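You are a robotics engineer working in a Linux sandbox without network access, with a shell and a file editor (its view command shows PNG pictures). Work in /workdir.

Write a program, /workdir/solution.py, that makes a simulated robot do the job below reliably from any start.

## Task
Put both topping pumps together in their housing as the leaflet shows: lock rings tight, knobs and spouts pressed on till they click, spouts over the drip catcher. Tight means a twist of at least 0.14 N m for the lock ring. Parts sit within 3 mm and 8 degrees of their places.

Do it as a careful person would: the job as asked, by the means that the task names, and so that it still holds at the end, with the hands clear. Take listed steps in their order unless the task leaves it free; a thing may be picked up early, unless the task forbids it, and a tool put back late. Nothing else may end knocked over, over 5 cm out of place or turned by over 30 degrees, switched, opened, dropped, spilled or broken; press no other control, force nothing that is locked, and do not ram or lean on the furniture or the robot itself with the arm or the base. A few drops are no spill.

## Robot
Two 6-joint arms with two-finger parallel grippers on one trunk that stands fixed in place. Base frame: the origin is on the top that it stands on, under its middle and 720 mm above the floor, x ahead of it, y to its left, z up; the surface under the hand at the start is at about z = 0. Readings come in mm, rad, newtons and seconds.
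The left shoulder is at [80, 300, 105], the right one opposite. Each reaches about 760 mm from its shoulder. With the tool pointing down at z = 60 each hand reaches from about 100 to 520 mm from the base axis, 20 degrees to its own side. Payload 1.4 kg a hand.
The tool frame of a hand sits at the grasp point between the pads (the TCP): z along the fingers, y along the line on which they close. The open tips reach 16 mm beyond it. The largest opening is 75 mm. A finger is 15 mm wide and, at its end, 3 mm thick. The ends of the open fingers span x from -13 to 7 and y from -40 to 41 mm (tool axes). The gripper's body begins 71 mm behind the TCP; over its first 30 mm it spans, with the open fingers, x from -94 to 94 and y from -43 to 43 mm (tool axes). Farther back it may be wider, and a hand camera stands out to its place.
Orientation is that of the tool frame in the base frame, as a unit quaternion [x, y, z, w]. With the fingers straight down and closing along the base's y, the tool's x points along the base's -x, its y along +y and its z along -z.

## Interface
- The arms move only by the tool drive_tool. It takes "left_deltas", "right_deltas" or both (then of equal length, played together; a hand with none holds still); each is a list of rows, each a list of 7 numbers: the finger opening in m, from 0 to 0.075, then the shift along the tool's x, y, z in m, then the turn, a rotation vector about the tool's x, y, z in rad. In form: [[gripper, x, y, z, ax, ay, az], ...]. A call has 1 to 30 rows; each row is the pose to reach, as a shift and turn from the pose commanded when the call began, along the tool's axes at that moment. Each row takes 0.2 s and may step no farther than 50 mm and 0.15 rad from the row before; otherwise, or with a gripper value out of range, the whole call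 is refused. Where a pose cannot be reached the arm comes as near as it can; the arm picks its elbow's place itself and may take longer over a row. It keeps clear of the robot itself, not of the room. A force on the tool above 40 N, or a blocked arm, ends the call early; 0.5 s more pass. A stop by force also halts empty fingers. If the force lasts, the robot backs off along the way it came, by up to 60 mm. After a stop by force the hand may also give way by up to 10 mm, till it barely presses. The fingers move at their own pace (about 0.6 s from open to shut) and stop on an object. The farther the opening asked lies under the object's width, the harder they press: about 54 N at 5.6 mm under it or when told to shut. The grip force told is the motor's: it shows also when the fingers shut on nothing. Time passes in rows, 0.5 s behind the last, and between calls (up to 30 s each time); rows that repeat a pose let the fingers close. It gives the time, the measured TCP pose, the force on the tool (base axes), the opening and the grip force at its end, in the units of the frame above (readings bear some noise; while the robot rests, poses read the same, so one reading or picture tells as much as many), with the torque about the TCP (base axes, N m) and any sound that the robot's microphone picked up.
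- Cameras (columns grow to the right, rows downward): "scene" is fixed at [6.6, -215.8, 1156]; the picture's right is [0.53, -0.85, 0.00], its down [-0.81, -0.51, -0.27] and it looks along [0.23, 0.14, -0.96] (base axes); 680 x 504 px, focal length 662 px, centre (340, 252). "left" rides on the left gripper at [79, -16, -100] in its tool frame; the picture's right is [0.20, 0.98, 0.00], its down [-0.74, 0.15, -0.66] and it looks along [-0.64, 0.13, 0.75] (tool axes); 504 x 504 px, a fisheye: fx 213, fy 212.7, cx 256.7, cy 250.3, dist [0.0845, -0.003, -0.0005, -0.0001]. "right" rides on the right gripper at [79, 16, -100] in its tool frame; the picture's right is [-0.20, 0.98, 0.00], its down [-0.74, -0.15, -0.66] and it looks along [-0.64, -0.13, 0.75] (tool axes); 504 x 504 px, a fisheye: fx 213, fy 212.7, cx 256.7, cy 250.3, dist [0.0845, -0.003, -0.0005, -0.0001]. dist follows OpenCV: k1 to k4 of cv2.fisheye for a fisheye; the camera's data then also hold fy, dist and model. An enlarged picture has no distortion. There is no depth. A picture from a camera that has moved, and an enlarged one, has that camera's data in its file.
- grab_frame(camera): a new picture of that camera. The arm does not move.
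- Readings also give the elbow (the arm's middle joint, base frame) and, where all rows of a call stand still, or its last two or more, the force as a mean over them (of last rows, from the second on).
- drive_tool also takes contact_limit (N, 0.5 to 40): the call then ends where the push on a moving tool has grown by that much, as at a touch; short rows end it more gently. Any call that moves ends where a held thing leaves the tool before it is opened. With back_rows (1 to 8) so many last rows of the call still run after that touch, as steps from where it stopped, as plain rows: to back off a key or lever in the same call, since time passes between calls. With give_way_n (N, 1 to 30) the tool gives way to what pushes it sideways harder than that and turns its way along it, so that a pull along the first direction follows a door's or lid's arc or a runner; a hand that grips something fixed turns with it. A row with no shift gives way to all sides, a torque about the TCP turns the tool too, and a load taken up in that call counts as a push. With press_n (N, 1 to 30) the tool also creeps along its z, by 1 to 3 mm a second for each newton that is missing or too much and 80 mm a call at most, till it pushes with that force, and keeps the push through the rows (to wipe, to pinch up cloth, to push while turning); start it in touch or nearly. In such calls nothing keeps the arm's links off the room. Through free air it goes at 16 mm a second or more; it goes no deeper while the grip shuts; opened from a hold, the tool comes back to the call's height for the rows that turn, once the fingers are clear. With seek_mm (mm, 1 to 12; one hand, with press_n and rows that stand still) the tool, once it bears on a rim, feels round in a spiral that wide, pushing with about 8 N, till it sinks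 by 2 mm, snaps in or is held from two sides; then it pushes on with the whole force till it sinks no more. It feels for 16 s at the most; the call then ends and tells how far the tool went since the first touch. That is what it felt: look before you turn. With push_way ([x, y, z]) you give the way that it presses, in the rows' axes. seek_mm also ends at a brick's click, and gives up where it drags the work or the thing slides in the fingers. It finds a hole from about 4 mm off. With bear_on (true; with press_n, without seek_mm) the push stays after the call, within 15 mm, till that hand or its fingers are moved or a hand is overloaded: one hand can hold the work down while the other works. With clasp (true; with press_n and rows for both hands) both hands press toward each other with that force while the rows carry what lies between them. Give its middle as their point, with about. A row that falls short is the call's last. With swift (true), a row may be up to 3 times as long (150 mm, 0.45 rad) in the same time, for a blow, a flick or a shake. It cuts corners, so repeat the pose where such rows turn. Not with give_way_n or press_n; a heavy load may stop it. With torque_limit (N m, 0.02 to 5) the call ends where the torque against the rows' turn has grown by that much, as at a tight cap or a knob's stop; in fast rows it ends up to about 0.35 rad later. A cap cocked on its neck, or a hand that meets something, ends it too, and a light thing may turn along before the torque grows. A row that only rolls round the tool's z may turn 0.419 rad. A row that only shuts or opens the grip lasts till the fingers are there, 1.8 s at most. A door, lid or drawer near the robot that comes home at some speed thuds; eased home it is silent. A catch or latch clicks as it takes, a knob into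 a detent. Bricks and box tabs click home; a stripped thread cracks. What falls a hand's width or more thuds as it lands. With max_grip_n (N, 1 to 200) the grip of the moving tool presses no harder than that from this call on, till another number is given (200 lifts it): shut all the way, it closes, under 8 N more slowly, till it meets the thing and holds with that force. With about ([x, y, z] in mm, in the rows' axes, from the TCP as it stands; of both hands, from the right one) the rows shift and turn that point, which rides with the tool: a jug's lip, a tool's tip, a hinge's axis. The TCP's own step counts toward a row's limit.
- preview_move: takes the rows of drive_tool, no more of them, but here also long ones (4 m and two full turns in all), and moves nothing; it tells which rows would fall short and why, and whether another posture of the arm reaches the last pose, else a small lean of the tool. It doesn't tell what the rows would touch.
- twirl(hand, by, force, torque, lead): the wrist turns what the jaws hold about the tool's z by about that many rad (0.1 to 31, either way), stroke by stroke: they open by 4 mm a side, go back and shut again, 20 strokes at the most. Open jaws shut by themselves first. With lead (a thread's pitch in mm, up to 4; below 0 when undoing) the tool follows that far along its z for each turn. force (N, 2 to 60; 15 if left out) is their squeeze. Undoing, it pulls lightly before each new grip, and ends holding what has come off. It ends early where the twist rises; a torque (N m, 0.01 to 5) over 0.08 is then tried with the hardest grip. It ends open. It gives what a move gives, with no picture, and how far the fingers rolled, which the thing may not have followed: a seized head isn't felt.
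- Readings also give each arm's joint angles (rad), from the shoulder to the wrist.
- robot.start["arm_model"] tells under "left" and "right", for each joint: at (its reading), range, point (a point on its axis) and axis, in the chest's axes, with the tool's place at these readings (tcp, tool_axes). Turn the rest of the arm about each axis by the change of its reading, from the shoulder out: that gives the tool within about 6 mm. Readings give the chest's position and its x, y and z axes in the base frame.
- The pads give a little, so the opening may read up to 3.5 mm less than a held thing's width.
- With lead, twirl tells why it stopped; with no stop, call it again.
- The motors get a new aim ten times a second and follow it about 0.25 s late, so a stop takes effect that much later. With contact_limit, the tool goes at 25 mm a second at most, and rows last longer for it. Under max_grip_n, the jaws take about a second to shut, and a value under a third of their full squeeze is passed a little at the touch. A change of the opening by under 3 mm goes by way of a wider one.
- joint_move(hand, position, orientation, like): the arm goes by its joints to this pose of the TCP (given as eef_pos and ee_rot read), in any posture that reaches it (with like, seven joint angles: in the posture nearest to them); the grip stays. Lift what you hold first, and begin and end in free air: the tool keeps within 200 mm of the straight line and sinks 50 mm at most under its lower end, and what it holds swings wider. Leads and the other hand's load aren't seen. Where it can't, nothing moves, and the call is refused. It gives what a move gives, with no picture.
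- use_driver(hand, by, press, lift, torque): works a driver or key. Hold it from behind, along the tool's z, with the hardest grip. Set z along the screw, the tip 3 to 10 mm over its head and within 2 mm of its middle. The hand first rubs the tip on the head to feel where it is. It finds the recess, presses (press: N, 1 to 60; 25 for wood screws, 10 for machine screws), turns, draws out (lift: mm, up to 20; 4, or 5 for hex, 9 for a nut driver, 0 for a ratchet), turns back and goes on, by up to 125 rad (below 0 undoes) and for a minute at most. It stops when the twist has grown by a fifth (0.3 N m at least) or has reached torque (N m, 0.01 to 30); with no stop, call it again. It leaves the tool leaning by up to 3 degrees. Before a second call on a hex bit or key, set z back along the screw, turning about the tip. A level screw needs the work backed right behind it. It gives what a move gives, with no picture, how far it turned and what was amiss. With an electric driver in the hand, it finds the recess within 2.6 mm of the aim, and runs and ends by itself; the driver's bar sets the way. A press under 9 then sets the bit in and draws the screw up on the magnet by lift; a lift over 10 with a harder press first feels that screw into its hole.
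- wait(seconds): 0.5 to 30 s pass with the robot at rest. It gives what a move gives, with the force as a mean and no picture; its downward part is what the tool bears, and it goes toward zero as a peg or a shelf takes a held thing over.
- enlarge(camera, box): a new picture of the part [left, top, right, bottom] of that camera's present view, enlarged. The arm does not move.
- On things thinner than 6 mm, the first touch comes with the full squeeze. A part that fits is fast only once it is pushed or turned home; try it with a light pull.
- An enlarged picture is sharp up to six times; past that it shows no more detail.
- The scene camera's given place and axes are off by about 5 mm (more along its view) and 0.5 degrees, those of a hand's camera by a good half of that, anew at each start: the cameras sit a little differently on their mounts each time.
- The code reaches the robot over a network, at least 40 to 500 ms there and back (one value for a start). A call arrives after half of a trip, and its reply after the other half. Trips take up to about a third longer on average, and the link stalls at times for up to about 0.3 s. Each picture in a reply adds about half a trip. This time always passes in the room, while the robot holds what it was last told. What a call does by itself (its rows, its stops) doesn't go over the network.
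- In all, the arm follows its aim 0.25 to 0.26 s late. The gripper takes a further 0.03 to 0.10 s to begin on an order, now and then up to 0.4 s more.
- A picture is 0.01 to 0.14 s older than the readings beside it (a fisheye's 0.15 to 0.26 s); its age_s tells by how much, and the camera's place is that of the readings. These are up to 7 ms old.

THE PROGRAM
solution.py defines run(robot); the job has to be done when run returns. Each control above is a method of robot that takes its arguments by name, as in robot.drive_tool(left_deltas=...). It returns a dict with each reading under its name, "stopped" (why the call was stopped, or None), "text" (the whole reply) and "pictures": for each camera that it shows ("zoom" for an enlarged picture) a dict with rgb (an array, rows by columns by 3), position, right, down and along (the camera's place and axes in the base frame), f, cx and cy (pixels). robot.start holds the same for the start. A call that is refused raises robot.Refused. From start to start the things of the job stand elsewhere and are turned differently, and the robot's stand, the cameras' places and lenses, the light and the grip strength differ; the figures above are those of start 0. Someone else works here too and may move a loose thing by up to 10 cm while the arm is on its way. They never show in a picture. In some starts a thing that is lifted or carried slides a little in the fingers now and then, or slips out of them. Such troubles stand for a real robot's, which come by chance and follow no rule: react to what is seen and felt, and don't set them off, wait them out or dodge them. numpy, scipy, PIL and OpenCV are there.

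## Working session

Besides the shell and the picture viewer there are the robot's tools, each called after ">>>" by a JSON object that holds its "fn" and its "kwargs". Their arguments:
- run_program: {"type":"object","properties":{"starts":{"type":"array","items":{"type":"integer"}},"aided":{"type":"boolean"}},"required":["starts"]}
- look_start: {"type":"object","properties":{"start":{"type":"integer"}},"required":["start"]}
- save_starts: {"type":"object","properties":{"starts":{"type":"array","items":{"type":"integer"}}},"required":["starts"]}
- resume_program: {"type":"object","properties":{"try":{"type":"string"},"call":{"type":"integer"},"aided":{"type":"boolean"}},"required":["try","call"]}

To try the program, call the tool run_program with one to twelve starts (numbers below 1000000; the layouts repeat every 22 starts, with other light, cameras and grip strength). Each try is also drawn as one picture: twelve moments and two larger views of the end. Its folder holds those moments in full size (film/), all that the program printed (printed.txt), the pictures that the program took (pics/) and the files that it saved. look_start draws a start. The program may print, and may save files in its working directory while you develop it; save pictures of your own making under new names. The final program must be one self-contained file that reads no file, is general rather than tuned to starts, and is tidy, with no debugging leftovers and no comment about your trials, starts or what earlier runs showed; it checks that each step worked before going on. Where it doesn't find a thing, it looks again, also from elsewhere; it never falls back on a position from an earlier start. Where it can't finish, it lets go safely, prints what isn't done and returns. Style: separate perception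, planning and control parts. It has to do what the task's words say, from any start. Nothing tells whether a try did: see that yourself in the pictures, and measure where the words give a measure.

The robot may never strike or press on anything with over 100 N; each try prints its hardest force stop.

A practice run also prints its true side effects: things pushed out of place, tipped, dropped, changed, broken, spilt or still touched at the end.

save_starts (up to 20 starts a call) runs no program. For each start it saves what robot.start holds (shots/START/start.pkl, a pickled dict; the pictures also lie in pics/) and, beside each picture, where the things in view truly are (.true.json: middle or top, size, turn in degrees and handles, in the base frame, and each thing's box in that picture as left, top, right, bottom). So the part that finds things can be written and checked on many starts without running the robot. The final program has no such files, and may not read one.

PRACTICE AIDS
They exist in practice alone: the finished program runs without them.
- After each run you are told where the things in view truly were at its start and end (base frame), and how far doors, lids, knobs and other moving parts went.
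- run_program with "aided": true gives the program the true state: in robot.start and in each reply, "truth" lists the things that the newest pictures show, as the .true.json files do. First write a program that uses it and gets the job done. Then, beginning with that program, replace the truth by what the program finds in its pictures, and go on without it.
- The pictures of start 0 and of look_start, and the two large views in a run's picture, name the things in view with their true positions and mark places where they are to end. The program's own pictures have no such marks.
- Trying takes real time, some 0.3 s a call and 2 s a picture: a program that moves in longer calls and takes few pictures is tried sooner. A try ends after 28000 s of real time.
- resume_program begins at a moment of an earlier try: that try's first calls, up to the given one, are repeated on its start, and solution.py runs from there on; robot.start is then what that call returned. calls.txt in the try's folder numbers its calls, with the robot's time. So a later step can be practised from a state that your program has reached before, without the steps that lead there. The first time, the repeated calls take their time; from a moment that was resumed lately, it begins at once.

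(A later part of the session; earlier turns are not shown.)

>>> {"fn": "run_program", "kwargs": {"starts": [320,308,310,312,314,315,317,318,321,326,327,329], "aided": true}}

```text
start 320: the program ran to its end; ended at 1345 s after 935 calls; force stops 1, the hardest at 40 N; side effects: none; picture: runs/036_start320/film.png
truly, at the start (base frame, mm): pump housing middle [179.0, -133.0, 41.0], turned -88.0 degrees; drip catcher middle [269.0, -582.0, 10.0], turned 168.0 degrees; pump jar middle [361.0, 239.0, 57.0], turned -1.0 degrees; pump body middle [383.0, 76.0, 65.0], turned 145.0 degrees; valve ball middle [556.0, 227.0, 8.0], turned -48.0 degrees; return spring middle [163.0, 150.0, 11.0], turned 90.0 degrees; plunger middle [142.0, 215.0, 9.0], turned 85.0 degrees; pump jar middle [523.0, -484.0, 54.0], turned -172.0 degrees; pump body middle [394.0, -328.0, 65.0], turned 83.0 degrees; valve ball middle [408.0, -142.0, 8.0], turned 86.0 degrees; return spring middle [322.0, -149.0, 35.0], turned -175.0 degrees; plunger middle [441.0, -478.0, 50.0], turned -105.0 degrees; lock ring middle [120.0, 112.0, 9.0], turned -120.0 degrees; pump knob middle [324.0, -40.0, 13.0], turned -145.0 degrees; spout middle [431.0, 247.0, 13.0], turned 118.0 degrees; lock ring middle [382.0, -435.0, 17.0], turned -65.0 degrees
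truly, at the end (base frame, mm): pump housing middle [196.0, -136.0, 41.0], turned -87.0 degrees; drip catcher middle [129.0, -138.0, 19.0], turned 93.0 degrees; pump jar middle [227.0, -82.0, 62.0], turned -86.0 degrees; pump body middle [227.0, -82.0, 83.0], turned -86.0 degrees; plunger middle [249.0, -186.0, 146.0], turned -159.0 degrees; pump jar middle [232.0, -187.0, 62.0], turned -87.0 degrees; pump body middle [233.0, -187.0, 83.0], turned -87.0 degrees; plunger middle [243.0, -81.0, 146.0], turned -55.0 degrees; lock ring middle [249.0, -186.0, 137.0], turned -102.0 degrees; pump knob middle [243.0, -81.0, 191.0], turned 173.0 degrees; spout middle [164.0, -190.0, 145.0], turned -88.0 degrees; lock ring middle [243.0, -81.0, 137.0], turned 0.0 degrees; pump knob middle [249.0, -186.0, 191.0], turned -33.0 degrees; spout middle [159.0, -88.0, 145.0], turned -86.0 degrees
jar: the fingers didn't get round the jar
plunger: the fingers missed the plunger
catcher: the catcher slid in the fingers
catcher: stopped in row 7 (right hand): the force on the tool passed its limit at 40 N (the readings are from after the stop); the commanded pose is now the measured one
catcher: the catcher slid in the fingers
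catcher: the catcher slid in the fingers
done 17 fitted 17 missing []

start 308: the program ran to its end; ended at 1117 s after 769 calls; force stops 0; side effects: none; picture: runs/036_start308/film.png
truly, at the start (base frame, mm): pump housing middle [303.0, -25.0, 41.0], turned -90.0 degrees; drip catcher middle [252.0, -493.0, 10.0], turned 175.0 degrees; pump jar middle [433.0, 379.0, 55.0], turned -41.0 degrees; pump body middle [371.0, 237.0, 65.0], turned 81.0 degrees; valve ball middle [266.0, 233.0, 16.0], turned 166.0 degrees; return spring middle [464.0, 7.0, 35.0], turned 168.0 degrees; plunger middle [280.0, 187.0, 50.0], turned -2.0 degrees; pump jar middle [418.0, -366.0, 58.0], turned 95.0 degrees; pump body middle [387.0, -208.0, 65.0], turned 36.0 degrees; valve ball middle [512.0, -180.0, 8.0], turned 3.0 degrees; return spring middle [92.0, 26.0, 35.0], turned 139.0 degrees; plunger middle [282.0, -207.0, 50.0], turned 14.0 degrees; lock ring middle [70.0, 130.0, 9.0], turned -173.0 degrees; pump knob middle [453.0, 70.0, 13.0], turned -1.0 degrees; spout middle [184.0, 233.0, 9.0], turned 167.0 degrees; lock ring middle [181.0, -359.0, 14.0], turned 76.0 degrees
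truly, at the end (base frame, mm): pump housing middle [302.0, -26.0, 41.0], turned -89.0 degrees; drip catcher middle [235.0, -26.0, 19.0], turned 90.0 degrees; pump jar middle [335.0, 26.0, 62.0], turned -89.0 degrees; pump body middle [337.0, -78.0, 83.0], turned -90.0 degrees; plunger middle [351.0, 26.0, 146.0], turned -1.0 degrees; pump jar middle [337.0, -78.0, 62.0], turned 90.0 degrees; pump body middle [335.0, 26.0, 83.0], turned -90.0 degrees; plunger middle [353.0, -79.0, 146.0], turned 135.0 degrees; lock ring middle [351.0, 26.0, 137.0], turned -157.0 degrees; pump knob middle [351.0, 26.0, 191.0], turned 31.0 degrees; spout middle [266.0, 26.0, 145.0], turned -90.0 degrees; lock ring middle [353.0, -78.0, 137.0], turned -16.0 degrees; pump knob middle [353.0, -79.0, 191.0], turned -158.0 degrees; spout middle [268.0, -78.0, 145.0], turned -91.0 degrees
ball: the ball slid in the fingers
spring: the spring slid in the fingers
spout: stopped in row 17 (right hand): the held thing left the tool; the commanded pose is now the measured one
spout: the place is out of reach
catcher: the fingers didn't get round the catcher
done 17 fitted 17 missing []

start 310: the program ran to its end; ended at 2201 s after 1188 calls; force stops 1, the hardest at 40 N; side effects: drip pan is still touched; picture: runs/036_start310/film.png
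truly, at the start (base frame, mm): pump housing middle [303.0, 175.0, 41.0], turned -90.0 degrees; drip catcher middle [385.0, -253.0, 10.0], turned -179.0 degrees; pump jar middle [380.0, 571.0, 55.0], turned -3.0 degrees; pump body middle [413.0, 372.0, 65.0], turned -90.0 degrees; valve ball middle [105.0, 484.0, 8.0], turned 148.0 degrees; return spring middle [503.0, 573.0, 35.0], turned 109.0 degrees; plunger middle [134.0, 363.0, 42.0], turned -7.0 degrees; pump jar middle [406.0, -132.0, 58.0], turned 0.0 degrees; pump body middle [413.0, -22.0, 65.0], turned -90.0 degrees; valve ball middle [245.0, -173.0, 16.0], turned -172.0 degrees; return spring middle [471.0, 79.0, 11.0], turned 176.0 degrees; plunger middle [147.0, 306.0, 42.0], turned 43.0 degrees; lock ring middle [294.0, 321.0, 17.0], turned 65.0 degrees; pump knob middle [116.0, 588.0, 13.0], turned 111.0 degrees; spout middle [311.0, 545.0, 8.0], turned -116.0 degrees; lock ring middle [451.0, 155.0, 9.0], turned 141.0 degrees
truly, at the end (base frame, mm): pump housing middle [303.0, 175.0, 41.0], turned -90.0 degrees; drip catcher middle [239.0, 177.0, 38.0], turned 90.0 degrees; pump jar middle [336.0, 227.0, 62.0], turned -90.0 degrees; pump body middle [336.0, 227.0, 83.0], turned -89.0 degrees; plunger middle [352.0, 227.0, 146.0], turned 122.0 degrees; pump jar middle [335.0, 123.0, 62.0], turned -91.0 degrees; pump body middle [335.0, 123.0, 83.0], turned -92.0 degrees; plunger middle [352.0, 122.0, 146.0], turned -171.0 degrees; lock ring middle [352.0, 227.0, 137.0], turned 98.0 degrees; pump knob middle [352.0, 227.0, 191.0], turned 82.0 degrees; spout middle [267.0, 227.0, 145.0], turned -91.0 degrees; lock ring middle [351.0, 123.0, 137.0], turned -42.0 degrees; pump knob middle [352.0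, 122.0, 191.0], turned -91.0 degrees; spout middle [204.0, 228.0, 22.0], turned -3.0 degrees; blue drying board middle [338.0, 419.0, 23.0], turned -90.0 degrees; teal drying board middle [337.0, -70.0, 23.0], turned -90.0 degrees
ring: stopped in row 18 (left hand): the held thing left the tool; the commanded pose is now the measured one
spout: stopped in row 28 (right hand): the held thing left the tool; the commanded pose is now the measured one
spout: the spout doesn't lie as planned
spout: stopped in row 6 (left hand): the force on the tool passed its limit at 40 N (the readings are from after the stop); the commanded pose is now the measured one
spout: the spout wasn't seen where it had been
spout: the spout doesn't lie as planned
spout: the spout doesn't lie as planned
spout: the spout wasn't seen where it had been
spout: the arm fell short
spout: there is no clear way
GIVEUP spout
catcher: it didn't go in
catcher: it didn't go in
catcher: it didn't go in
catcher: it didn't go in
catcher: it didn't go in
catcher: the arm fell short
catcher: the arm fell short
GIVEUP catcher
hands: the arm fell short
hands: the arm fell short
hands: the arm fell short
hands: the arm fell short
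hands: the arm fell short
hands: the arm fell short
hands: the arm fell short
hands: the arm fell short
done 15 fitted 15 missing []

start 312: the program ran to its end; ended at 1152 s after 741 calls; force stops 0; side effects: none; picture: runs/036_start312/film.png
truly, at the start (base frame, mm): pump housing middle [325.0, -212.0, 41.0], turned -94.0 degrees; drip catcher middle [364.0, -765.0, 10.0], turned -175.0 degrees; pump jar middle [384.0, 79.0, 58.0], turned -142.0 degrees; pump body middle [413.0, -28.0, 65.0], turned -90.0 degrees; valve ball middle [470.0, -165.0, 8.0], turned -127.0 degrees; return spring middle [350.0, 169.0, 35.0], turned 3.0 degrees; plunger middle [84.0, -48.0, 42.0], turned -152.0 degrees; pump jar middle [583.0, -566.0, 50.0], turned 160.0 degrees; pump body middle [413.0, -422.0, 65.0], turned -90.0 degrees; valve ball middle [66.0, -161.0, 8.0], turned -164.0 degrees; return spring middle [242.0, -398.0, 43.0], turned -52.0 degrees; plunger middle [374.0, -485.0, 50.0], turned 14.0 degrees; lock ring middle [90.0, 54.0, 9.0], turned 173.0 degrees; pump knob middle [402.0, 176.0, 13.0], turned 170.0 degrees; spout middle [200.0, 76.0, 17.0], turned 0.0 degrees; lock ring middle [375.0, -665.0, 9.0], turned 114.0 degrees
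truly, at the end (base frame, mm): pump housing middle [325.0, -212.0, 41.0], turned -94.0 degrees; drip catcher middle [257.0, -209.0, 19.0], turned -94.0 degrees; pump jar middle [354.0, -266.0, 62.0], turned -95.0 degrees; pump body middle [362.0, -162.0, 83.0], turned -94.0 degrees; plunger middle [378.0, -164.0, 146.0], turned 24.0 degrees; pump jar middle [362.0, -162.0, 62.0], turned 86.0 degrees; pump body middle [353.0, -265.0, 83.0], turned -95.0 degrees; plunger middle [370.0, -266.0, 146.0], turned 65.0 degrees; lock ring middle [378.0, -163.0, 137.0], turned -41.0 degrees; pump knob middle [378.0, -164.0, 191.0], turned 137.0 degrees; spout middle [293.0, -157.0, 145.0], turned -95.0 degrees; lock ring middle [369.0, -267.0, 137.0], turned 169.0 degrees; pump knob middle [370.0, -266.0, 191.0], turned -11.0 degrees; spout middle [285.0, -260.0, 145.0], turned -95.0 degrees; teal drying board middle [340.0, -470.0, 23.0], turned -91.0 degrees
jar: the jar doesn't lie as planned
catcher: the fingers didn't get round the catcher
catcher: it didn't go in
done 17 fitted 17 missing []

start 314: the program ran to its end; ended at 1489 s after 810 calls; force stops 0; side effects: none; picture: runs/036_start314/film.png
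truly, at the start (base frame, mm): pump housing middle [303.0, -225.0, 41.0], turned -90.0 degrees; drip catcher middle [222.0, -738.0, 10.0], turned 30.0 degrees; pump jar middle [413.0, 72.0, 58.0], turned -90.0 degrees; pump body middle [413.0, -28.0, 65.0], turned -90.0 degrees; valve ball middle [304.0, -13.0, 16.0], turned 41.0 degrees; return spring middle [145.0, -102.0, 35.0], turned 8.0 degrees; plunger middle [93.0, -27.0, 42.0], turned 109.0 degrees; pump jar middle [474.0, -551.0, 58.0], turned 59.0 degrees; pump body middle [413.0, -422.0, 65.0], turned -90.0 degrees; valve ball middle [341.0, -557.0, 16.0], turned 106.0 degrees; return spring middle [350.0, -617.0, 35.0], turned 159.0 degrees; plunger middle [145.0, -381.0, 42.0], turned -177.0 degrees; lock ring middle [347.0, 189.0, 9.0], turned 47.0 degrees; pump knob middle [454.0, -178.0, 13.0], turned 31.0 degrees; spout middle [221.0, 59.0, 14.0], turned 55.0 degrees; lock ring middle [259.0, -459.0, 17.0], turned 128.0 degrees
truly, at the end (base frame, mm): pump housing middle [303.0, -225.0, 41.0], turned -90.0 degrees; drip catcher middle [138.0, 29.0, 10.0], turned -92.0 degrees; pump jar middle [335.0, -173.0, 62.0], turned -89.0 degrees; pump body middle [335.0, -174.0, 83.0], turned -89.0 degrees; plunger middle [351.0, -173.0, 146.0], turned 50.0 degrees; pump jar middle [337.0, -277.0, 62.0], turned 90.0 degrees; pump body middle [337.0, -277.0, 83.0], turned -90.0 degrees; plunger middle [353.0, -277.0, 146.0], turned 33.0 degrees; lock ring middle [351.0, -173.0, 137.0], turned 17.0 degrees; pump knob middle [351.0, -173.0, 191.0], turned -42.0 degrees; spout middle [266.0, -175.0, 145.0], turned -89.0 degrees; lock ring middle [353.0, -277.0, 137.0], turned 128.0 degrees; pump knob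 middle [353.0, -277.0, 191.0], turned -59.0 degrees; spout middle [268.0, -277.0, 145.0], turned -90.0 degrees; teal drying board middle [338.0, -470.0, 23.0], turned -90.0 degrees
ring: the fingers didn't get round the ring
catcher: there is no clear way
catcher: there is no clear way
catcher: the catcher slid in the fingers
catcher: stopped in row 30 (left hand): the held thing left the tool; the commanded pose is now the measured one
catcher: there is no clear way
catcher: there is no clear way
catcher: it didn't go in
GIVEUP catcher
done 16 fitted 16 missing []

start 315: the program ran to its end; ended at 1229 s after 741 calls; force stops 0; side effects: none; picture: runs/036_start315/film.png
truly, at the start (base frame, mm): pump housing middle [287.0, 184.0, 41.0], turned 93.0 degrees; drip catcher middle [516.0, -274.0, 10.0], turned -153.0 degrees; pump jar middle [334.0, 592.0, 50.0], turned -113.0 degrees; pump body middle [270.0, 355.0, 65.0], turned -85.0 degrees; valve ball middle [524.0, 529.0, 8.0], turned -168.0 degrees; return spring middle [375.0, 491.0, 43.0], turned -67.0 degrees; plunger middle [99.0, 191.0, 42.0], turned -13.0 degrees; pump jar middle [518.0, -116.0, 55.0], turned -117.0 degrees; pump body middle [387.0, -27.0, 65.0], turned 13.0 degrees; valve ball middle [434.0, 243.0, 8.0], turned 175.0 degrees; return spring middle [247.0, 39.0, 43.0], turned 69.0 degrees; plunger middle [189.0, -229.0, 42.0], turned 85.0 degrees; lock ring middle [116.0, 470.0, 9.0], turned 123.0 degrees; pump knob middle [230.0, 580.0, 13.0], turned -100.0 degrees; lock ring middle [349.0, -150.0, 17.0], turned -34.0 degrees; pump knob middle [125.0, 29.0, 13.0], turned -59.0 degrees
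truly, at the end (base frame, mm): pump housing middle [287.0, 184.0, 41.0], turned 93.0 degrees; drip catcher middle [354.0, 187.0, 19.0], turned -87.0 degrees; pump jar middle [251.0, 234.0, 62.0], turned -88.0 degrees; pump body middle [257.0, 131.0, 83.0], turned 94.0 degrees; plunger middle [241.0, 130.0, 146.0], turned -52.0 degrees; pump jar middle [257.0, 131.0, 62.0], turned -87.0 degrees; pump body middle [251.0, 234.0, 83.0], turned 91.0 degrees; plunger middle [236.0, 234.0, 146.0], turned 150.0 degrees; lock ring middle [241.0, 130.0, 137.0], turned 66.0 degrees; pump knob middle [241.0, 130.0, 191.0], turned -22.0 degrees; spout middle [320.0, 236.0, 145.0], turned 92.0 degrees; lock ring middle [235.0, 233.0, 137.0], turned -1.0 degrees; pump knob middle [236.0, 234.0, 191.0], turned -13.0 degrees; spout middle [326.0, 135.0, 145.0], turned 94.0 degrees
brown knob: the brown knob slid in the fingers
done 17 fitted 17 missing []

start 317: the program ran to its end; ended at 1022 s after 713 calls; force stops 0; side effects: none; picture: runs/036_start317/film.png
truly, at the start (base frame, mm): pump housing middle [303.0, -225.0, 41.0], turned -90.0 degrees; drip catcher middle [278.0, -652.0, 10.0], turned -175.0 degrees; pump jar middle [413.0, 72.0, 58.0], turned -90.0 degrees; pump body middle [346.0, 190.0, 57.0], turned -81.0 degrees; valve ball middle [442.0, -130.0, 8.0], turned -124.0 degrees; return spring middle [243.0, 82.0, 43.0], turned 0.0 degrees; plunger middle [465.0, 204.0, 42.0], turned -16.0 degrees; pump jar middle [413.0, -522.0, 58.0], turned -90.0 degrees; pump body middle [373.0, -413.0, 65.0], turned 11.0 degrees; valve ball middle [158.0, -378.0, 8.0], turned 162.0 degrees; return spring middle [18.0, -465.0, 35.0],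 turned 177.0 degrees; plunger middle [485.0, -619.0, 42.0], turned 166.0 degrees; lock ring middle [384.0, -12.0, 17.0], turned 71.0 degrees; pump knob middle [532.0, 108.0, 13.0], turned 9.0 degrees; spout middle [133.0, -75.0, 8.0], turned 168.0 degrees; lock ring middle [59.0, -125.0, 9.0], turned -128.0 degrees
truly, at the end (base frame, mm): pump housing middle [303.0, -225.0, 41.0], turned -90.0 degrees; drip catcher middle [235.0, -225.0, 19.0], turned 90.0 degrees; pump jar middle [336.0, -173.0, 62.0], turned -91.0 degrees; pump body middle [336.0, -173.0, 83.0], turned -90.0 degrees; plunger middle [352.0, -174.0, 146.0], turned -63.0 degrees; pump jar middle [336.0, -277.0, 62.0], turned -89.0 degrees; pump body middle [336.0, -277.0, 83.0], turned -89.0 degrees; plunger middle [352.0, -276.0, 146.0], turned -162.0 degrees; lock ring middle [352.0, -276.0, 137.0], turned 87.0 degrees; pump knob middle [352.0, -174.0, 191.0], turned 10.0 degrees; spout middle [267.0, -278.0, 145.0], turned -89.0 degrees; lock ring middle [352.0, -173.0, 137.0], turned -158.0 degrees; pump knob middle [352.0, -276.0, 191.0], turned 14.0 degrees; spout middle [267.0, -174.0, 145.0], turned -89.0 degrees; teal drying board middle [338.0, -470.0, 23.0], turned -90.0 degrees
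jar: the jar doesn't lie as planned
done 17 fitted 17 missing []

start 318: the program ran to its end; ended at 1000 s after 704 calls; force stops 0; side effects: none; picture: runs/036_start318/film.png
truly, at the start (base frame, mm): pump housing middle [322.0, 75.0, 41.0], turned -90.0 degrees; drip catcher middle [324.0, -409.0, 10.0], turned -29.0 degrees; pump jar middle [450.0, 396.0, 58.0], turned -144.0 degrees; pump body middle [421.0, 264.0, 65.0], turned -91.0 degrees; valve ball middle [307.0, 473.0, 8.0], turned 95.0 degrees; return spring middle [305.0, 267.0, 43.0], turned -110.0 degrees; plunger middle [224.0, 466.0, 42.0], turned -30.0 degrees; pump jar middle [522.0, -277.0, 55.0], turned 49.0 degrees; pump body middle [334.0, -129.0, 65.0], turned -155.0 degrees; return spring middle [87.0, -55.0, 35.0], turned -27.0 degrees; plunger middle [479.0, -59.0, 42.0], turned -4.0 degrees; lock ring middle [152.0, 426.0, 9.0], turned 153.0 degrees; pump knob middle [158.0, 284.0, 13.0], turned -153.0 degrees; spout middle [280.0, 379.0, 16.0], turned -33.0 degrees; lock ring middle [145.0, 98.0, 9.0], turned 60.0 degrees; pump knob middle [47.0, -167.0, 13.0], turned 44.0 degrees
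truly, at the end (base frame, mm): pump housing middle [322.0, 75.0, 41.0], turned -90.0 degrees; drip catcher middle [255.0, 74.0, 19.0], turned -90.0 degrees; pump jar middle [354.0, 127.0, 62.0], turned -90.0 degrees; pump body middle [354.0, 126.0, 83.0], turned -90.0 degrees; plunger middle [371.0, 126.0, 146.0], turned -74.0 degrees; pump jar middle [354.0, 23.0, 62.0], turned 91.0 degrees; pump body middle [354.0, 23.0, 83.0], turned -89.0 degrees; plunger middle [370.0, 23.0, 146.0], turned 12.0 degrees; lock ring middle [370.0, 23.0, 137.0], turned -132.0 degrees; pump knob middle [371.0, 126.0, 191.0], turned 14.0 degrees; spout middle [285.0, 22.0, 145.0], turned -89.0 degrees; lock ring middle [370.0, 126.0, 137.0], turned 135.0 degrees; pump knob middle [370.0, 23.0, 191.0], turned -30.0 degrees; spout middle [286.0, 126.0, 145.0], turned -90.0 degrees
body: stopped in row 1 (right hand): the held thing left the tool; the commanded pose is now the measured one
spout: stopped in row 10 (left hand): the held thing left the tool; the commanded pose is now the measured one
done 17 fitted 17 missing []

start 321: the program ran to its end; ended at 1310 s after 653 calls; force stops 0; side effects: none; picture: runs/036_start321/film.png
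truly, at the start (base frame, mm): pump housing middle [306.0, -66.0, 41.0], turned -96.0 degrees; drip catcher middle [140.0, -557.0, 10.0], turned 149.0 degrees; pump jar middle [446.0, 294.0, 55.0], turned 14.0 degrees; pump body middle [-17.0, 140.0, 57.0], turned 49.0 degrees; valve ball middle [47.0, -94.0, 8.0], turned -86.0 degrees; return spring middle [90.0, 46.0, 35.0], turned -72.0 degrees; plunger middle [283.0, 155.0, 50.0], turned -65.0 degrees; pump jar middle [401.0, -426.0, 58.0], turned 108.0 degrees; pump body middle [363.0, -272.0, 65.0], turned -90.0 degrees; valve ball middle [318.0, -211.0, 16.0], turned 118.0 degrees; return spring middle [299.0, -389.0, 43.0], turned 0.0 degrees; plunger middle [132.0, -65.0, 42.0], turned 158.0 degrees; lock ring middle [343.0, 91.0, 17.0], turned -76.0 degrees; pump knob middle [255.0, 400.0, 13.0], turned 146.0 degrees; spout middle [251.0, 307.0, 12.0], turned 120.0 degrees; lock ring middle [245.0, -303.0, 17.0], turned 149.0 degrees
truly, at the end (base frame, mm): pump housing middle [306.0, -66.0, 41.0], turned -96.0 degrees; drip catcher middle [239.0, -60.0, 19.0], turned -95.0 degrees; pump jar middle [344.0, -18.0, 62.0], turned -96.0 degrees; pump body middle [345.0, -18.0, 83.0], turned -97.0 degrees; plunger middle [360.0, -19.0, 146.0], turned 34.0 degrees; pump jar middle [334.0, -122.0, 62.0], turned 85.0 degrees; pump body middle [335.0, -122.0, 83.0], turned -95.0 degrees; plunger middle [351.0, -123.0, 146.0], turned 123.0 degrees; lock ring middle [360.0, -20.0, 137.0], turned -8.0 degrees; pump knob middle [360.0, -19.0, 191.0], turned 23.0 degrees; spout middle [266.0, -116.0, 145.0], turned -95.0 degrees; lock ring middle [351.0, -123.0, 137.0], turned -126.0 degrees; pump knob middle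 [351.0, -123.0, 191.0], turned -129.0 degrees; spout middle [276.0, -9.0, 145.0], turned -98.0 degrees
ball: there is no clear way
catcher: the catcher doesn't lie as planned
catcher: there is no clear way
done 17 fitted 17 missing []

start 326: the program ran to its end; ended at 1100 s after 750 calls; force stops 0; side effects: none; picture: runs/036_start326/film.png
truly, at the start (base frame, mm): pump housing middle [302.0, -232.0, 41.0], turned -90.0 degrees; drip catcher middle [386.0, -720.0, 10.0], turned 47.0 degrees; pump jar middle [465.0, 152.0, 56.0], turned -111.0 degrees; pump body middle [453.0, -10.0, 65.0], turned 16.0 degrees; valve ball middle [129.0, 75.0, 8.0], turned -145.0 degrees; return spring middle [456.0, -177.0, 35.0], turned 124.0 degrees; plunger middle [333.0, 114.0, 50.0], turned 8.0 degrees; pump jar middle [507.0, -527.0, 55.0], turned -146.0 degrees; pump body middle [69.0, -595.0, 26.0], turned -2.0 degrees; valve ball middle [393.0, -450.0, 16.0], turned 50.0 degrees; return spring middle [-8.0, -519.0, 11.0], turned 128.0 degrees; plunger middle [156.0, -386.0, 42.0], turned 70.0 degrees; lock ring middle [367.0, 25.0, 17.0], turned -175.0 degrees; pump knob middle [438.0, -123.0, 13.0], turned -159.0 degrees; spout middle [273.0, 66.0, 16.0], turned 53.0 degrees; lock ring middle [455.0, -234.0, 9.0], turned 85.0 degrees
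truly, at the end (base frame, mm): pump housing middle [302.0, -232.0, 41.0], turned -90.0 degrees; drip catcher middle [235.0, -233.0, 19.0], turned 90.0 degrees; pump jar middle [335.0, -180.0, 62.0], turned 91.0 degrees; pump body middle [335.0, -284.0, 83.0], turned -90.0 degrees; plunger middle [352.0, -179.0, 146.0], turned -19.0 degrees; pump jar middle [335.0, -284.0, 62.0], turned -90.0 degrees; pump body middle [335.0, -180.0, 83.0], turned -89.0 degrees; plunger middle [351.0, -284.0, 146.0], turned 161.0 degrees; lock ring middle [351.0, -284.0, 137.0], turned -160.0 degrees; pump knob middle [352.0, -179.0, 191.0], turned -143.0 degrees; spout middle [266.0, -181.0, 145.0], turned -89.0 degrees; lock ring middle [351.0, -179.0, 137.0], turned -32.0 degrees; pump knob middle [351.0, -284.0, 191.0], turned -125.0 degrees; spout middle [266.0, -285.0, 145.0], turned -88.0 degrees; teal drying board middle [338.0, -470.0, 23.0], turned -90.0 degrees
done 17 fitted 17 missing []

start 327: the program ran to its end; ended at 1006 s after 667 calls; force stops 0; side effects: none; picture: runs/036_start327/film.png
truly, at the start (base frame, mm): pump housing middle [388.0, -228.0, 41.0], turned 7.0 degrees; drip catcher middle [306.0, -726.0, 10.0], turned -153.0 degrees; pump jar middle [413.0, 72.0, 58.0], turned -90.0 degrees; pump body middle [384.0, 191.0, 57.0], turned 92.0 degrees; valve ball middle [276.0, 19.0, 16.0], turned -97.0 degrees; return spring middle [133.0, 149.0, 35.0], turned 20.0 degrees; plunger middle [209.0, -137.0, 42.0], turned -60.0 degrees; pump jar middle [386.0, -577.0, 58.0], turned -144.0 degrees; pump body middle [413.0, -422.0, 65.0], turned -90.0 degrees; valve ball middle [85.0, -432.0, 8.0], turned 111.0 degrees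; return spring middle [196.0, -230.0, 35.0], turned 60.0 degrees; plunger middle [601.0, -553.0, 42.0], turned 94.0 degrees; lock ring middle [250.0, 197.0, 9.0], turned -124.0 degrees; pump knob middle [136.0, 29.0, 13.0], turned 2.0 degrees; spout middle [449.0, -36.0, 18.0], turned -110.0 degrees; lock ring middle [33.0, -461.0, 9.0], turned -147.0 degrees
truly, at the end (base frame, mm): pump housing middle [388.0, -228.0, 41.0], turned 7.0 degrees; drip catcher middle [396.0, -295.0, 19.0], turned -173.0 degrees; pump jar middle [333.0, -201.0, 62.0], turned -173.0 degrees; pump body middle [435.0, -188.0, 83.0], turned 7.0 degrees; plunger middle [331.0, -184.0, 146.0], turned -68.0 degrees; pump jar middle [436.0, -189.0, 62.0], turned -173.0 degrees; pump body middle [334.0, -200.0, 83.0], turned 7.0 degrees; plunger middle [433.0, -172.0, 146.0], turned 162.0 degrees; lock ring middle [433.0, -172.0, 137.0], turned -145.0 degrees; pump knob middle [331.0, -184.0, 191.0], turned -72.0 degrees; spout middle [342.0, -269.0, 145.0], turned 7.0 degrees; pump knob middle [433.0, -172.0, 191.0], turned 150.0 degrees; spout middle [445.0, -256.0, 145.0], turned 8.0 degrees
ball: the arm fell short
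ring: the ring doesn't lie as planned
ring: no grasp was found
ring: no grasp was found
ring: no grasp was found
ring: no grasp was found
ring: no grasp was found
ring: no grasp was found
ring: no grasp was found
GIVEUP ring
spout: the arm fell short
done 16 fitted 16 missing []

start 329: the program ran to its end; ended at 1249 s after 782 calls; force stops 0; side effects: none; picture: runs/036_start329/film.png
truly, at the start (base frame, mm): pump housing middle [317.0, 169.0, 41.0], turned -89.0 degrees; drip catcher middle [375.0, -314.0, 10.0], turned -44.0 degrees; pump jar middle [377.0, 537.0, 58.0], turned -153.0 degrees; pump body middle [413.0, 372.0, 65.0], turned -90.0 degrees; valve ball middle [119.0, 88.0, 8.0], turned -62.0 degrees; return spring middle [451.0, 270.0, 11.0], turned -179.0 degrees; plunger middle [238.0, 567.0, 42.0], turned 174.0 degrees; pump jar middle [452.0, -149.0, 58.0], turned -25.0 degrees; pump body middle [418.0, -27.0, 65.0], turned -93.0 degrees; valve ball middle [62.0, 180.0, 8.0], turned 55.0 degrees; return spring middle [68.0, 110.0, 35.0], turned -124.0 degrees; plunger middle [344.0, -113.0, 50.0], turned 118.0 degrees; lock ring middle [129.0, 521.0, 9.0], turned 143.0 degrees; pump knob middle [277.0, 337.0, 21.0], turned -140.0 degrees; spout middle [239.0, 401.0, 16.0], turned -92.0 degrees; lock ring middle [260.0, -175.0, 17.0], turned -168.0 degrees
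truly, at the end (base frame, mm): pump housing middle [316.0, 168.0, 41.0], turned -89.0 degrees; drip catcher middle [248.0, 166.0, 19.0], turned 91.0 degrees; pump jar middle [349.0, 221.0, 62.0], turned 91.0 degrees; pump body middle [349.0, 221.0, 83.0], turned -90.0 degrees; plunger middle [365.0, 221.0, 146.0], turned 128.0 degrees; pump jar middle [351.0, 117.0, 62.0], turned 91.0 degrees; pump body middle [351.0, 117.0, 83.0], turned -90.0 degrees; plunger middle [367.0, 117.0, 146.0], turned -93.0 degrees; lock ring middle [365.0, 221.0, 137.0], turned 90.0 degrees; pump knob middle [365.0, 221.0, 191.0], turned 146.0 degrees; spout middle [282.0, 117.0, 145.0], turned -90.0 degrees; lock ring middle [367.0, 117.0, 137.0], turned -177.0 degrees; pump knob middle [367.0, 117.0, 191.0], turned 154.0 degrees; spout middle [280.0, 220.0, 145.0], turned -90.0 degrees
ball: the arm fell short
ball: the ball slid in the fingers
ring: the ring doesn't lie as planned
ring: the ring slid in the fingers
spout: stopped in row 16 (right hand): the held thing left the tool; the commanded pose is now the measured one
spout: the place is out of reach
done 17 fitted 17 missing []
```

```bash
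cd /workdir; tail -1 train5.log; for s in 327 314 310; do echo == $s; grep "SETBACK\|plan " runs/036_start$s/log.txt | cut -c1-190 | awk '$1>330' | uniq -f2 | head -60; done; grep -c snap runs/036*/log.txt
```

```text
24930s it 46814 heat 1.802 err 1.014 scale 0.120 aux 1.394 gn 242.4 w 364
== 327
 336  462.4  plan <ring right from [  53. -463.    9.] to [ 347. -177.  134.] w46.0 g[-3.4  0.  18.4] gz[ 0.3  0.  -0.9] tilt 20/20> 0.1s
 339  474.7    SETBACK the ring doesn't lie as planned
 340  477.1  plan _ 0.7s
 345  482.2  SETBACK no grasp was found
 345  482.2  plan _ 0.7s
 350  487.6  SETBACK no grasp was found
 350  487.6  plan _ 0.7s
 355  492.2  SETBACK no grasp was found
 355  492.2  plan _ 0.7s
 360  499.4  SETBACK no grasp was found
 360  499.4  plan _ 0.8s
 365  505.4  SETBACK no grasp was found
 365  505.4  plan _ 0.8s
 370  512.8  SETBACK no grasp was found
 370  512.8  plan _ 0.7s
 375  520.0  SETBACK no grasp was found
 375  520.0 SETBACK GIVEUP ring
 421  642.5  plan <brown knob right from [145.  33.  13.] to [267. -23. 379.] w36.0 g[2.8 0.  7.4] gz[-0.3  0.   1. ] tilt 15/110> 1.8s
 445  678.6  plan <brown knob left from [271. -11. 383.] to [ 347. -178.  180.] w34.3 g[ 0.   8.1 25. ] gz[-0.  -0.8 -0.6] tilt 77/52> 0.2s
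 464  701.0  plan <red knob right from [ 181. -544.   14.] to [ 449. -163.  179.] w36.0 g[-2.   0.  21.5] gz[ 0.5  0.  -0.9] tilt 30/30> 0.1s
 491  734.8  plan <spout right from [461. -26.  19.] to [ 354. -231.  117.] w12.0 g[ -2.2 -19.6  56.9] gz[ 0.2  0.2 -1. ] tilt 27/17> 3.7s
 523  781.2  plan <spout left from [ 214. -306.    8.] to [241. -32. 274.] w17.0 g[ 8.8 -0.  13.7] gz[-0.7  0.   0.7] tilt 41/104> 3.1s
 528  804.8    SETBACK the arm fell short
 528  804.8  plan <spout right from [ 214. -306.    8.] to [ 117. -110.   12.] w17.0 g[10.6  0.  19.7] gz[-1.   0.   0.3] tilt 11/9> 3.9s
 550  840.0  plan <spout left from [ 130. -146.    9.] to [202.  15. 369.] w17.0 g[10.6 -0.  19.7] gz[-1.   0.   0.3] tilt 9/98> 2.8s
 574  877.0  plan <spout right from [180.   7. 404.] to [ 457. -217.  117.] w10.7 g[ -6.  -18.8  59.2] gz[ 0.5 -0.  -0.9] tilt 83/29> 1.9s
 603  910.3  plan <catcher right from [ 333. -723.    9.] to [ 134. -107.    0.] w39.0 g[ -0.  -16.8  22.3] gz[ 0.   0.3 -0.9] tilt 20/20> 0.7s
 628  945.9  plan <catcher right from [ 131. -105.   10.] to [ 414. -286.    9.] w39.0 g[18.  -4.6 19.9] gz[-0.  -0.2 -1. ] tilt 10/10> 0.2s
== 314
 335  494.1    SETBACK the fingers didn't get round the ring
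 335  494.1  plan <ring right from [350. 191.   9.] to [ 355. -172.  134.] w46.0 g[-5.   0.  17.7] gz[ 0.5  0.  -0.9] tilt 30/30> 0.2s
 440  749.7  plan <brown knob right from [ 457. -179.   13.] to [ 355. -172.  179.] w36.0 g[-1.4  0.  21.8] gz[ 0.3  0.  -0.9] tilt 20/21> 0.2s
 469  785.9  plan <red knob right from [ 379. -499.   21.] to [ 355. -277.  178.] w36.0 g[-1.4  0.  21.8] gz[ 0.3  0.  -0.9] tilt 18/20> 0.2s
 495  820.2  plan <spout right from [221.  59.  15.] to [ 107. -131.   12.] w17.0 g[-12.1   0.   19.3] gz[1.  0.  0.3] tilt 15/9> 5.2s
 522  863.2  plan <spout left from [ 146. -146.    8.] to [ 300. -173.  117.] w17.0 g[-12.1   0.   25.7] gz[ 1.   0.  -0.3] tilt 21/75> 3.9s
 550  917.3  plan <spout right from [ 148. -535.    8.] to [228. -23. 304.] w17.0 g[12.1 -0.  19.3] gz[-1.   0.   0.3] tilt 10/74> 3.5s
 577  966.9  plan <spout left from [200.  -4. 323.] to [ 300. -277.  117.] w10.6 g[ -8.  -22.4  56.1] gz[ 0.7  0.3 -0.7] tilt 83/49> 1.8s
 629 1039.3  plan <catcher right from [ 220. -740.    8.] to [135.  36.   0.] w52.0 g[-0.  0. 20.] gz[ 0.  0. -1.] tilt 0/0> 0.9s
 653 1083.8  plan <catcher left from [133.  39.   9.] to [ 238. -225.    9.] w39.0 g[72.  -4.1 22.8] gz[-0.  -0.2 -1. ] tilt 10/10> 0.2s
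 656 1102.4    SETBACK there is no clear way
 656 1102.4  plan <catcher left from [133.  39.   9.] to [147. 111.   0.] w52.0 g[-0.  0. 20.] gz[ 0.  0. -1.] tilt 0/0> 1.2s
 658 1122.0    SETBACK there is no clear way
 658 1122.0  plan <catcher left from [133.  39.   9.] to [150. 175.   0.] w39.0 g[ -0.  -14.4  19.9] gz[ 0.   0.2 -1. ] tilt 10/10> 1.4s
 684 1170.9  plan <catcher left from [150. 169.  10.] to [ 238. -225.    9.] w39.0 g[72.  -4.1 22.8] gz[-0.  -0.2 -1. ] tilt 10/10> 0.3s
 703 1214.2     SETBACK the catcher slid in the fingers
 707 1219.4  plan <catcher left from [ 236. -225.   26.] to [126. 147.   0.] w36.7 g[71.6 -2.9 29.5] gz[-0.1 -0.1 -1. ] tilt 9/10> 0.6s
 710 1270.0    SETBACK stopped in row 30 (left hand): the held thing left the tool; the commanded pose is now the measured one
 717 1275.3  plan <catcher right from [211.  19.  21.] to [156.  72.   0.] w39.0 g[-0. -6. 20.] gz[ 0.  0. -1.] tilt 8/0> 1.5s
 719 1289.1    SETBACK there is no clear way
 719 1289.1  plan <catcher left from [211.  19.  21.] to [145.  88.   0.] w39.0 g[-0.   4.6 19.9] gz[ 0.   0.2 -1. ] tilt 6/10> 1.2s
 721 1311.6    SETBACK there is no clear way
 721 1311.6  plan <catcher right from [211.  19.  21.] to [154.  80.   0.] w39.0 g[36. -6. 20.] gz[ 0.  0. -1.] tilt 8/0> 1.2s
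 747 1365.4  plan <catcher left from [152.  83.  10.] to [ 238. -224.    9.] w39.0 g[72.  -4.1 22.8] gz[-0.  -0.2 -1. ] tilt 10/10> 0.3s
 782 1442.2    SETBACK it didn't go in
 785 1442.2 SETBACK GIVEUP catcher
== 310
 345  600.1  plan <ring left from [300. 322.  18.] to [356. 123. 134.] w46.0 g[ 5.   0.  17.7] gz[-0.5  0.  -0.9] tilt 31/30> 0.4s
 355  627.6    SETBACK stopped in row 18 (left hand): the held thing left the tool; the commanded pose is now the measured one
 362  633.3  plan <ring left from [355. 382.  31.] to [357. 226. 134.] w46.0 g[ 5.5  0.  13.3] gz[-0.8  0.  -0.6] tilt 40/52> 0.4s
 397  687.7  plan <ring left from [456. 154.   9.] to [149. -72.   0.] w46.0 g[-0.  0. 19.] gz[ 0.  0. -1.] tilt 0/0> 0.8s
 423  733.9  plan <ring left from [147. -73.   9.] to [356. 123. 134.] w46.0 g[-3.4  0.  18.4] gz[ 0.3  0.  -0.9] tilt 20/20> 0.2s
 533 1017.3  plan <brown knob left from [124. 592.  13.] to [357. 227. 179.] w36.0 g[-1.4  0.  21.8] gz[ 0.3  0.  -0.9] tilt 20/20> 0.1s
 557 1051.8  plan <red knob left from [213.  -6.  21.] to [356. 122. 178.] w36.0 g[-1.4  0.  21.8] gz[ 0.3  0.  -0.9] tilt 20/21> 0.2s
 582 1090.4  plan <spout right from [158.  85.   8.] to [302. 124. 117.] w17.0 g[11.  -0.  22.5] gz[-1.  0.  0.] tilt 5/90> 3.3s
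 592 1125.0    SETBACK stopped in row 28 (right hand): the held thing left the tool; the commanded pose is now the measured one
 607 1144.6  plan <spout left from [318. 547.   8.] to [190. 438.  12.] w17.0 g[-11.    0.   22.5] gz[1. 0. 0.] tilt 7/6> 4.2s
 629 1189.5  plan <spout left from [170. 473.   8.] to [302. 228. 117.] w17.0 g[-10.5  -2.8  28.8] gz[ 0.8  0.2 -0.5] tilt 39/60> 3.4s
 658 1240.0  plan <spout left from [225. 238.  21.] to [298. 509.  10.] w17.0 g[-2.7  2.7 32.8] gz[ 0.2 -0.2 -0.9] tilt 9/20> 2.1s
 662 1263.6    SETBACK the spout doesn't lie as planned
 662 1263.6  plan <spout left from [223. 224.   9.] to [144. -32.  12.] w17.0 g[12.1  0.  19.3] gz[-1.   0.   0.3] tilt 9/9> 4.8s
 671 1293.3    SETBACK stopped in row 6 (left hand): the force on the tool passed its limit at 40 N (the readings are from after the stop); the commanded pose is now the measured one
 673 1297.5  plan <spout right from [223. 226.   9.] to [383. -12. 222.] w17.0 g[10.5  2.8 28.8] gz[-0.8 -0.2 -0.5] tilt 38/35> 4.8s
 685 1325.7    SETBACK the spout wasn't seen where it had been
 685 1325.7  plan <spout left from [223. 227.  10.] to [ 325. -122.  158.] w17.0 g[ 7.7 -0.  12.6] gz[-0.6  0.   0.8] tilt 47/75> 6.4s
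 688 1347.4    SETBACK the spout doesn't lie as planned
 688 1347.4  plan <spout left from [222. 227.  13.] to [104.  59.  12.] w17.0 g[12.1 -0.  25.7] gz[-1.   0.  -0.3] tilt 11/21> 5.2s
 691 1365.1    SETBACK the spout doesn't lie as planned
 691 1365.1  plan <spout right from [222. 228.  15.] to [ 290. -158.   10.] w17.0 g[ 6.7  3.8 32.4] gz[-0.5 -0.3 -0.8] tilt 43/38> 5.2s
 702 1388.2    SETBACK the spout wasn't seen where it had been
 702 1388.2  plan <spout left from [222. 228.  15.] to [298. 509.  10.] w12.0 g[  6.1 -14.9  54.2] gz[-0.7 -0.3 -0.7] tilt 34/49> 5.3s
 707 1417.6    SETBACK the arm fell short
 708 1419.7  plan <spout right from [222. 228.  14.] to [ 290. -158.   10.] w17.0 g[ 6.7  3.8 32.4] gz[-0.5 -0.3 -0.8] tilt 42/38> 4.0s
 708 1419.7    SETBACK there is no clear way
 708 1419.7 SETBACK GIVEUP spout
 713 1435.7  plan <catcher right from [ 385. -255.    8.] to [241. 176.   9.] w39.0 g[-18.   -9.2  22.3] gz[-0.  -0.3 -0.9] tilt 19/20> 0.3s
 793 1572.9    SETBACK it didn't go in
 797 1577.8  plan <catcher right from [241. 181.  38.] to [240. 176.   9.] w38.5 g[-18.1  -6.9  22.5] gz[-0.  -0.3 -0.9] tilt 27/19> 0.3s
 851 1661.9    SETBACK it didn't go in
 854 1666.0  plan <catcher right from [240. 177.  38.] to [124. -94.   0.] w38.5 g[-17.9  -6.6  23.1] gz[-0.  -0.3 -0.9] tilt 28/20> 0.6s
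 871 1713.3  plan <catcher right from [126. -93.  10.] to [240. 176.   9.] w39.0 g[-36.   -2.2  22.3] gz[-0.  -0.3 -0.9] tilt 20/20> 0.3s
 957 1838.6    SETBACK it didn't go in
 960 1838.6  plan <catcher right from [246. 180.  33.] to [240. 176.   9.] w38.2 g[-36.8  -2.2  24.6] gz[-0.  -0.3 -1. ] tilt 22/18> 0.3s
1035 1946.0    SETBACK it didn't go in
1038 1946.0  plan <catcher right from [233. 184.  35.] to [145. -73.   0.] w38.2 g[-34.7   0.   24.7] gz[-0.  -0.3 -0.9] tilt 20/20> 0.8s
1056 1996.7  plan <catcher right from [143. -76.   9.] to [240. 176.   9.] w39.0 g[ 0.  -4.6 19.9] gz[-0.  -0.2 -1. ] tilt 10/10> 0.3s
1139 2113.8    SETBACK it didn't go in
1142 2113.8  plan <catcher right from [243. 178.  38.] to [240. 176.   9.] w38.3 g[ 0.7  0.2 20.6] gz[ 0.  -0.1 -1. ] tilt 17/9> 0.3s
1161 2140.7    SETBACK the arm fell short
1164 2140.7  plan <catcher right from [242. 178.  39.] to [240. 176.   9.] w38.3 g[ 0.3 -0.4 21.6] gz[-0.  -0.2 -1. ] tilt 18/9> 0.3s
1167 2151.0    SETBACK the arm fell short
1167 2151.0 SETBACK GIVEUP catcher
1174 2165.2    SETBACK the arm fell short
runs/036_start308/log.txt:4
runs/036_start310/log.txt:3
runs/036_start312/log.txt:4
runs/036_start314/log.txt:4
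runs/036_start315/log.txt:4
runs/036_start317/log.txt:4
runs/036_start318/log.txt:4
runs/036_start320/log.txt:4
runs/036_start321/log.txt:4
runs/036_start326/log.txt:4
runs/036_start327/log.txt:4
runs/036_start329/log.txt:4
```

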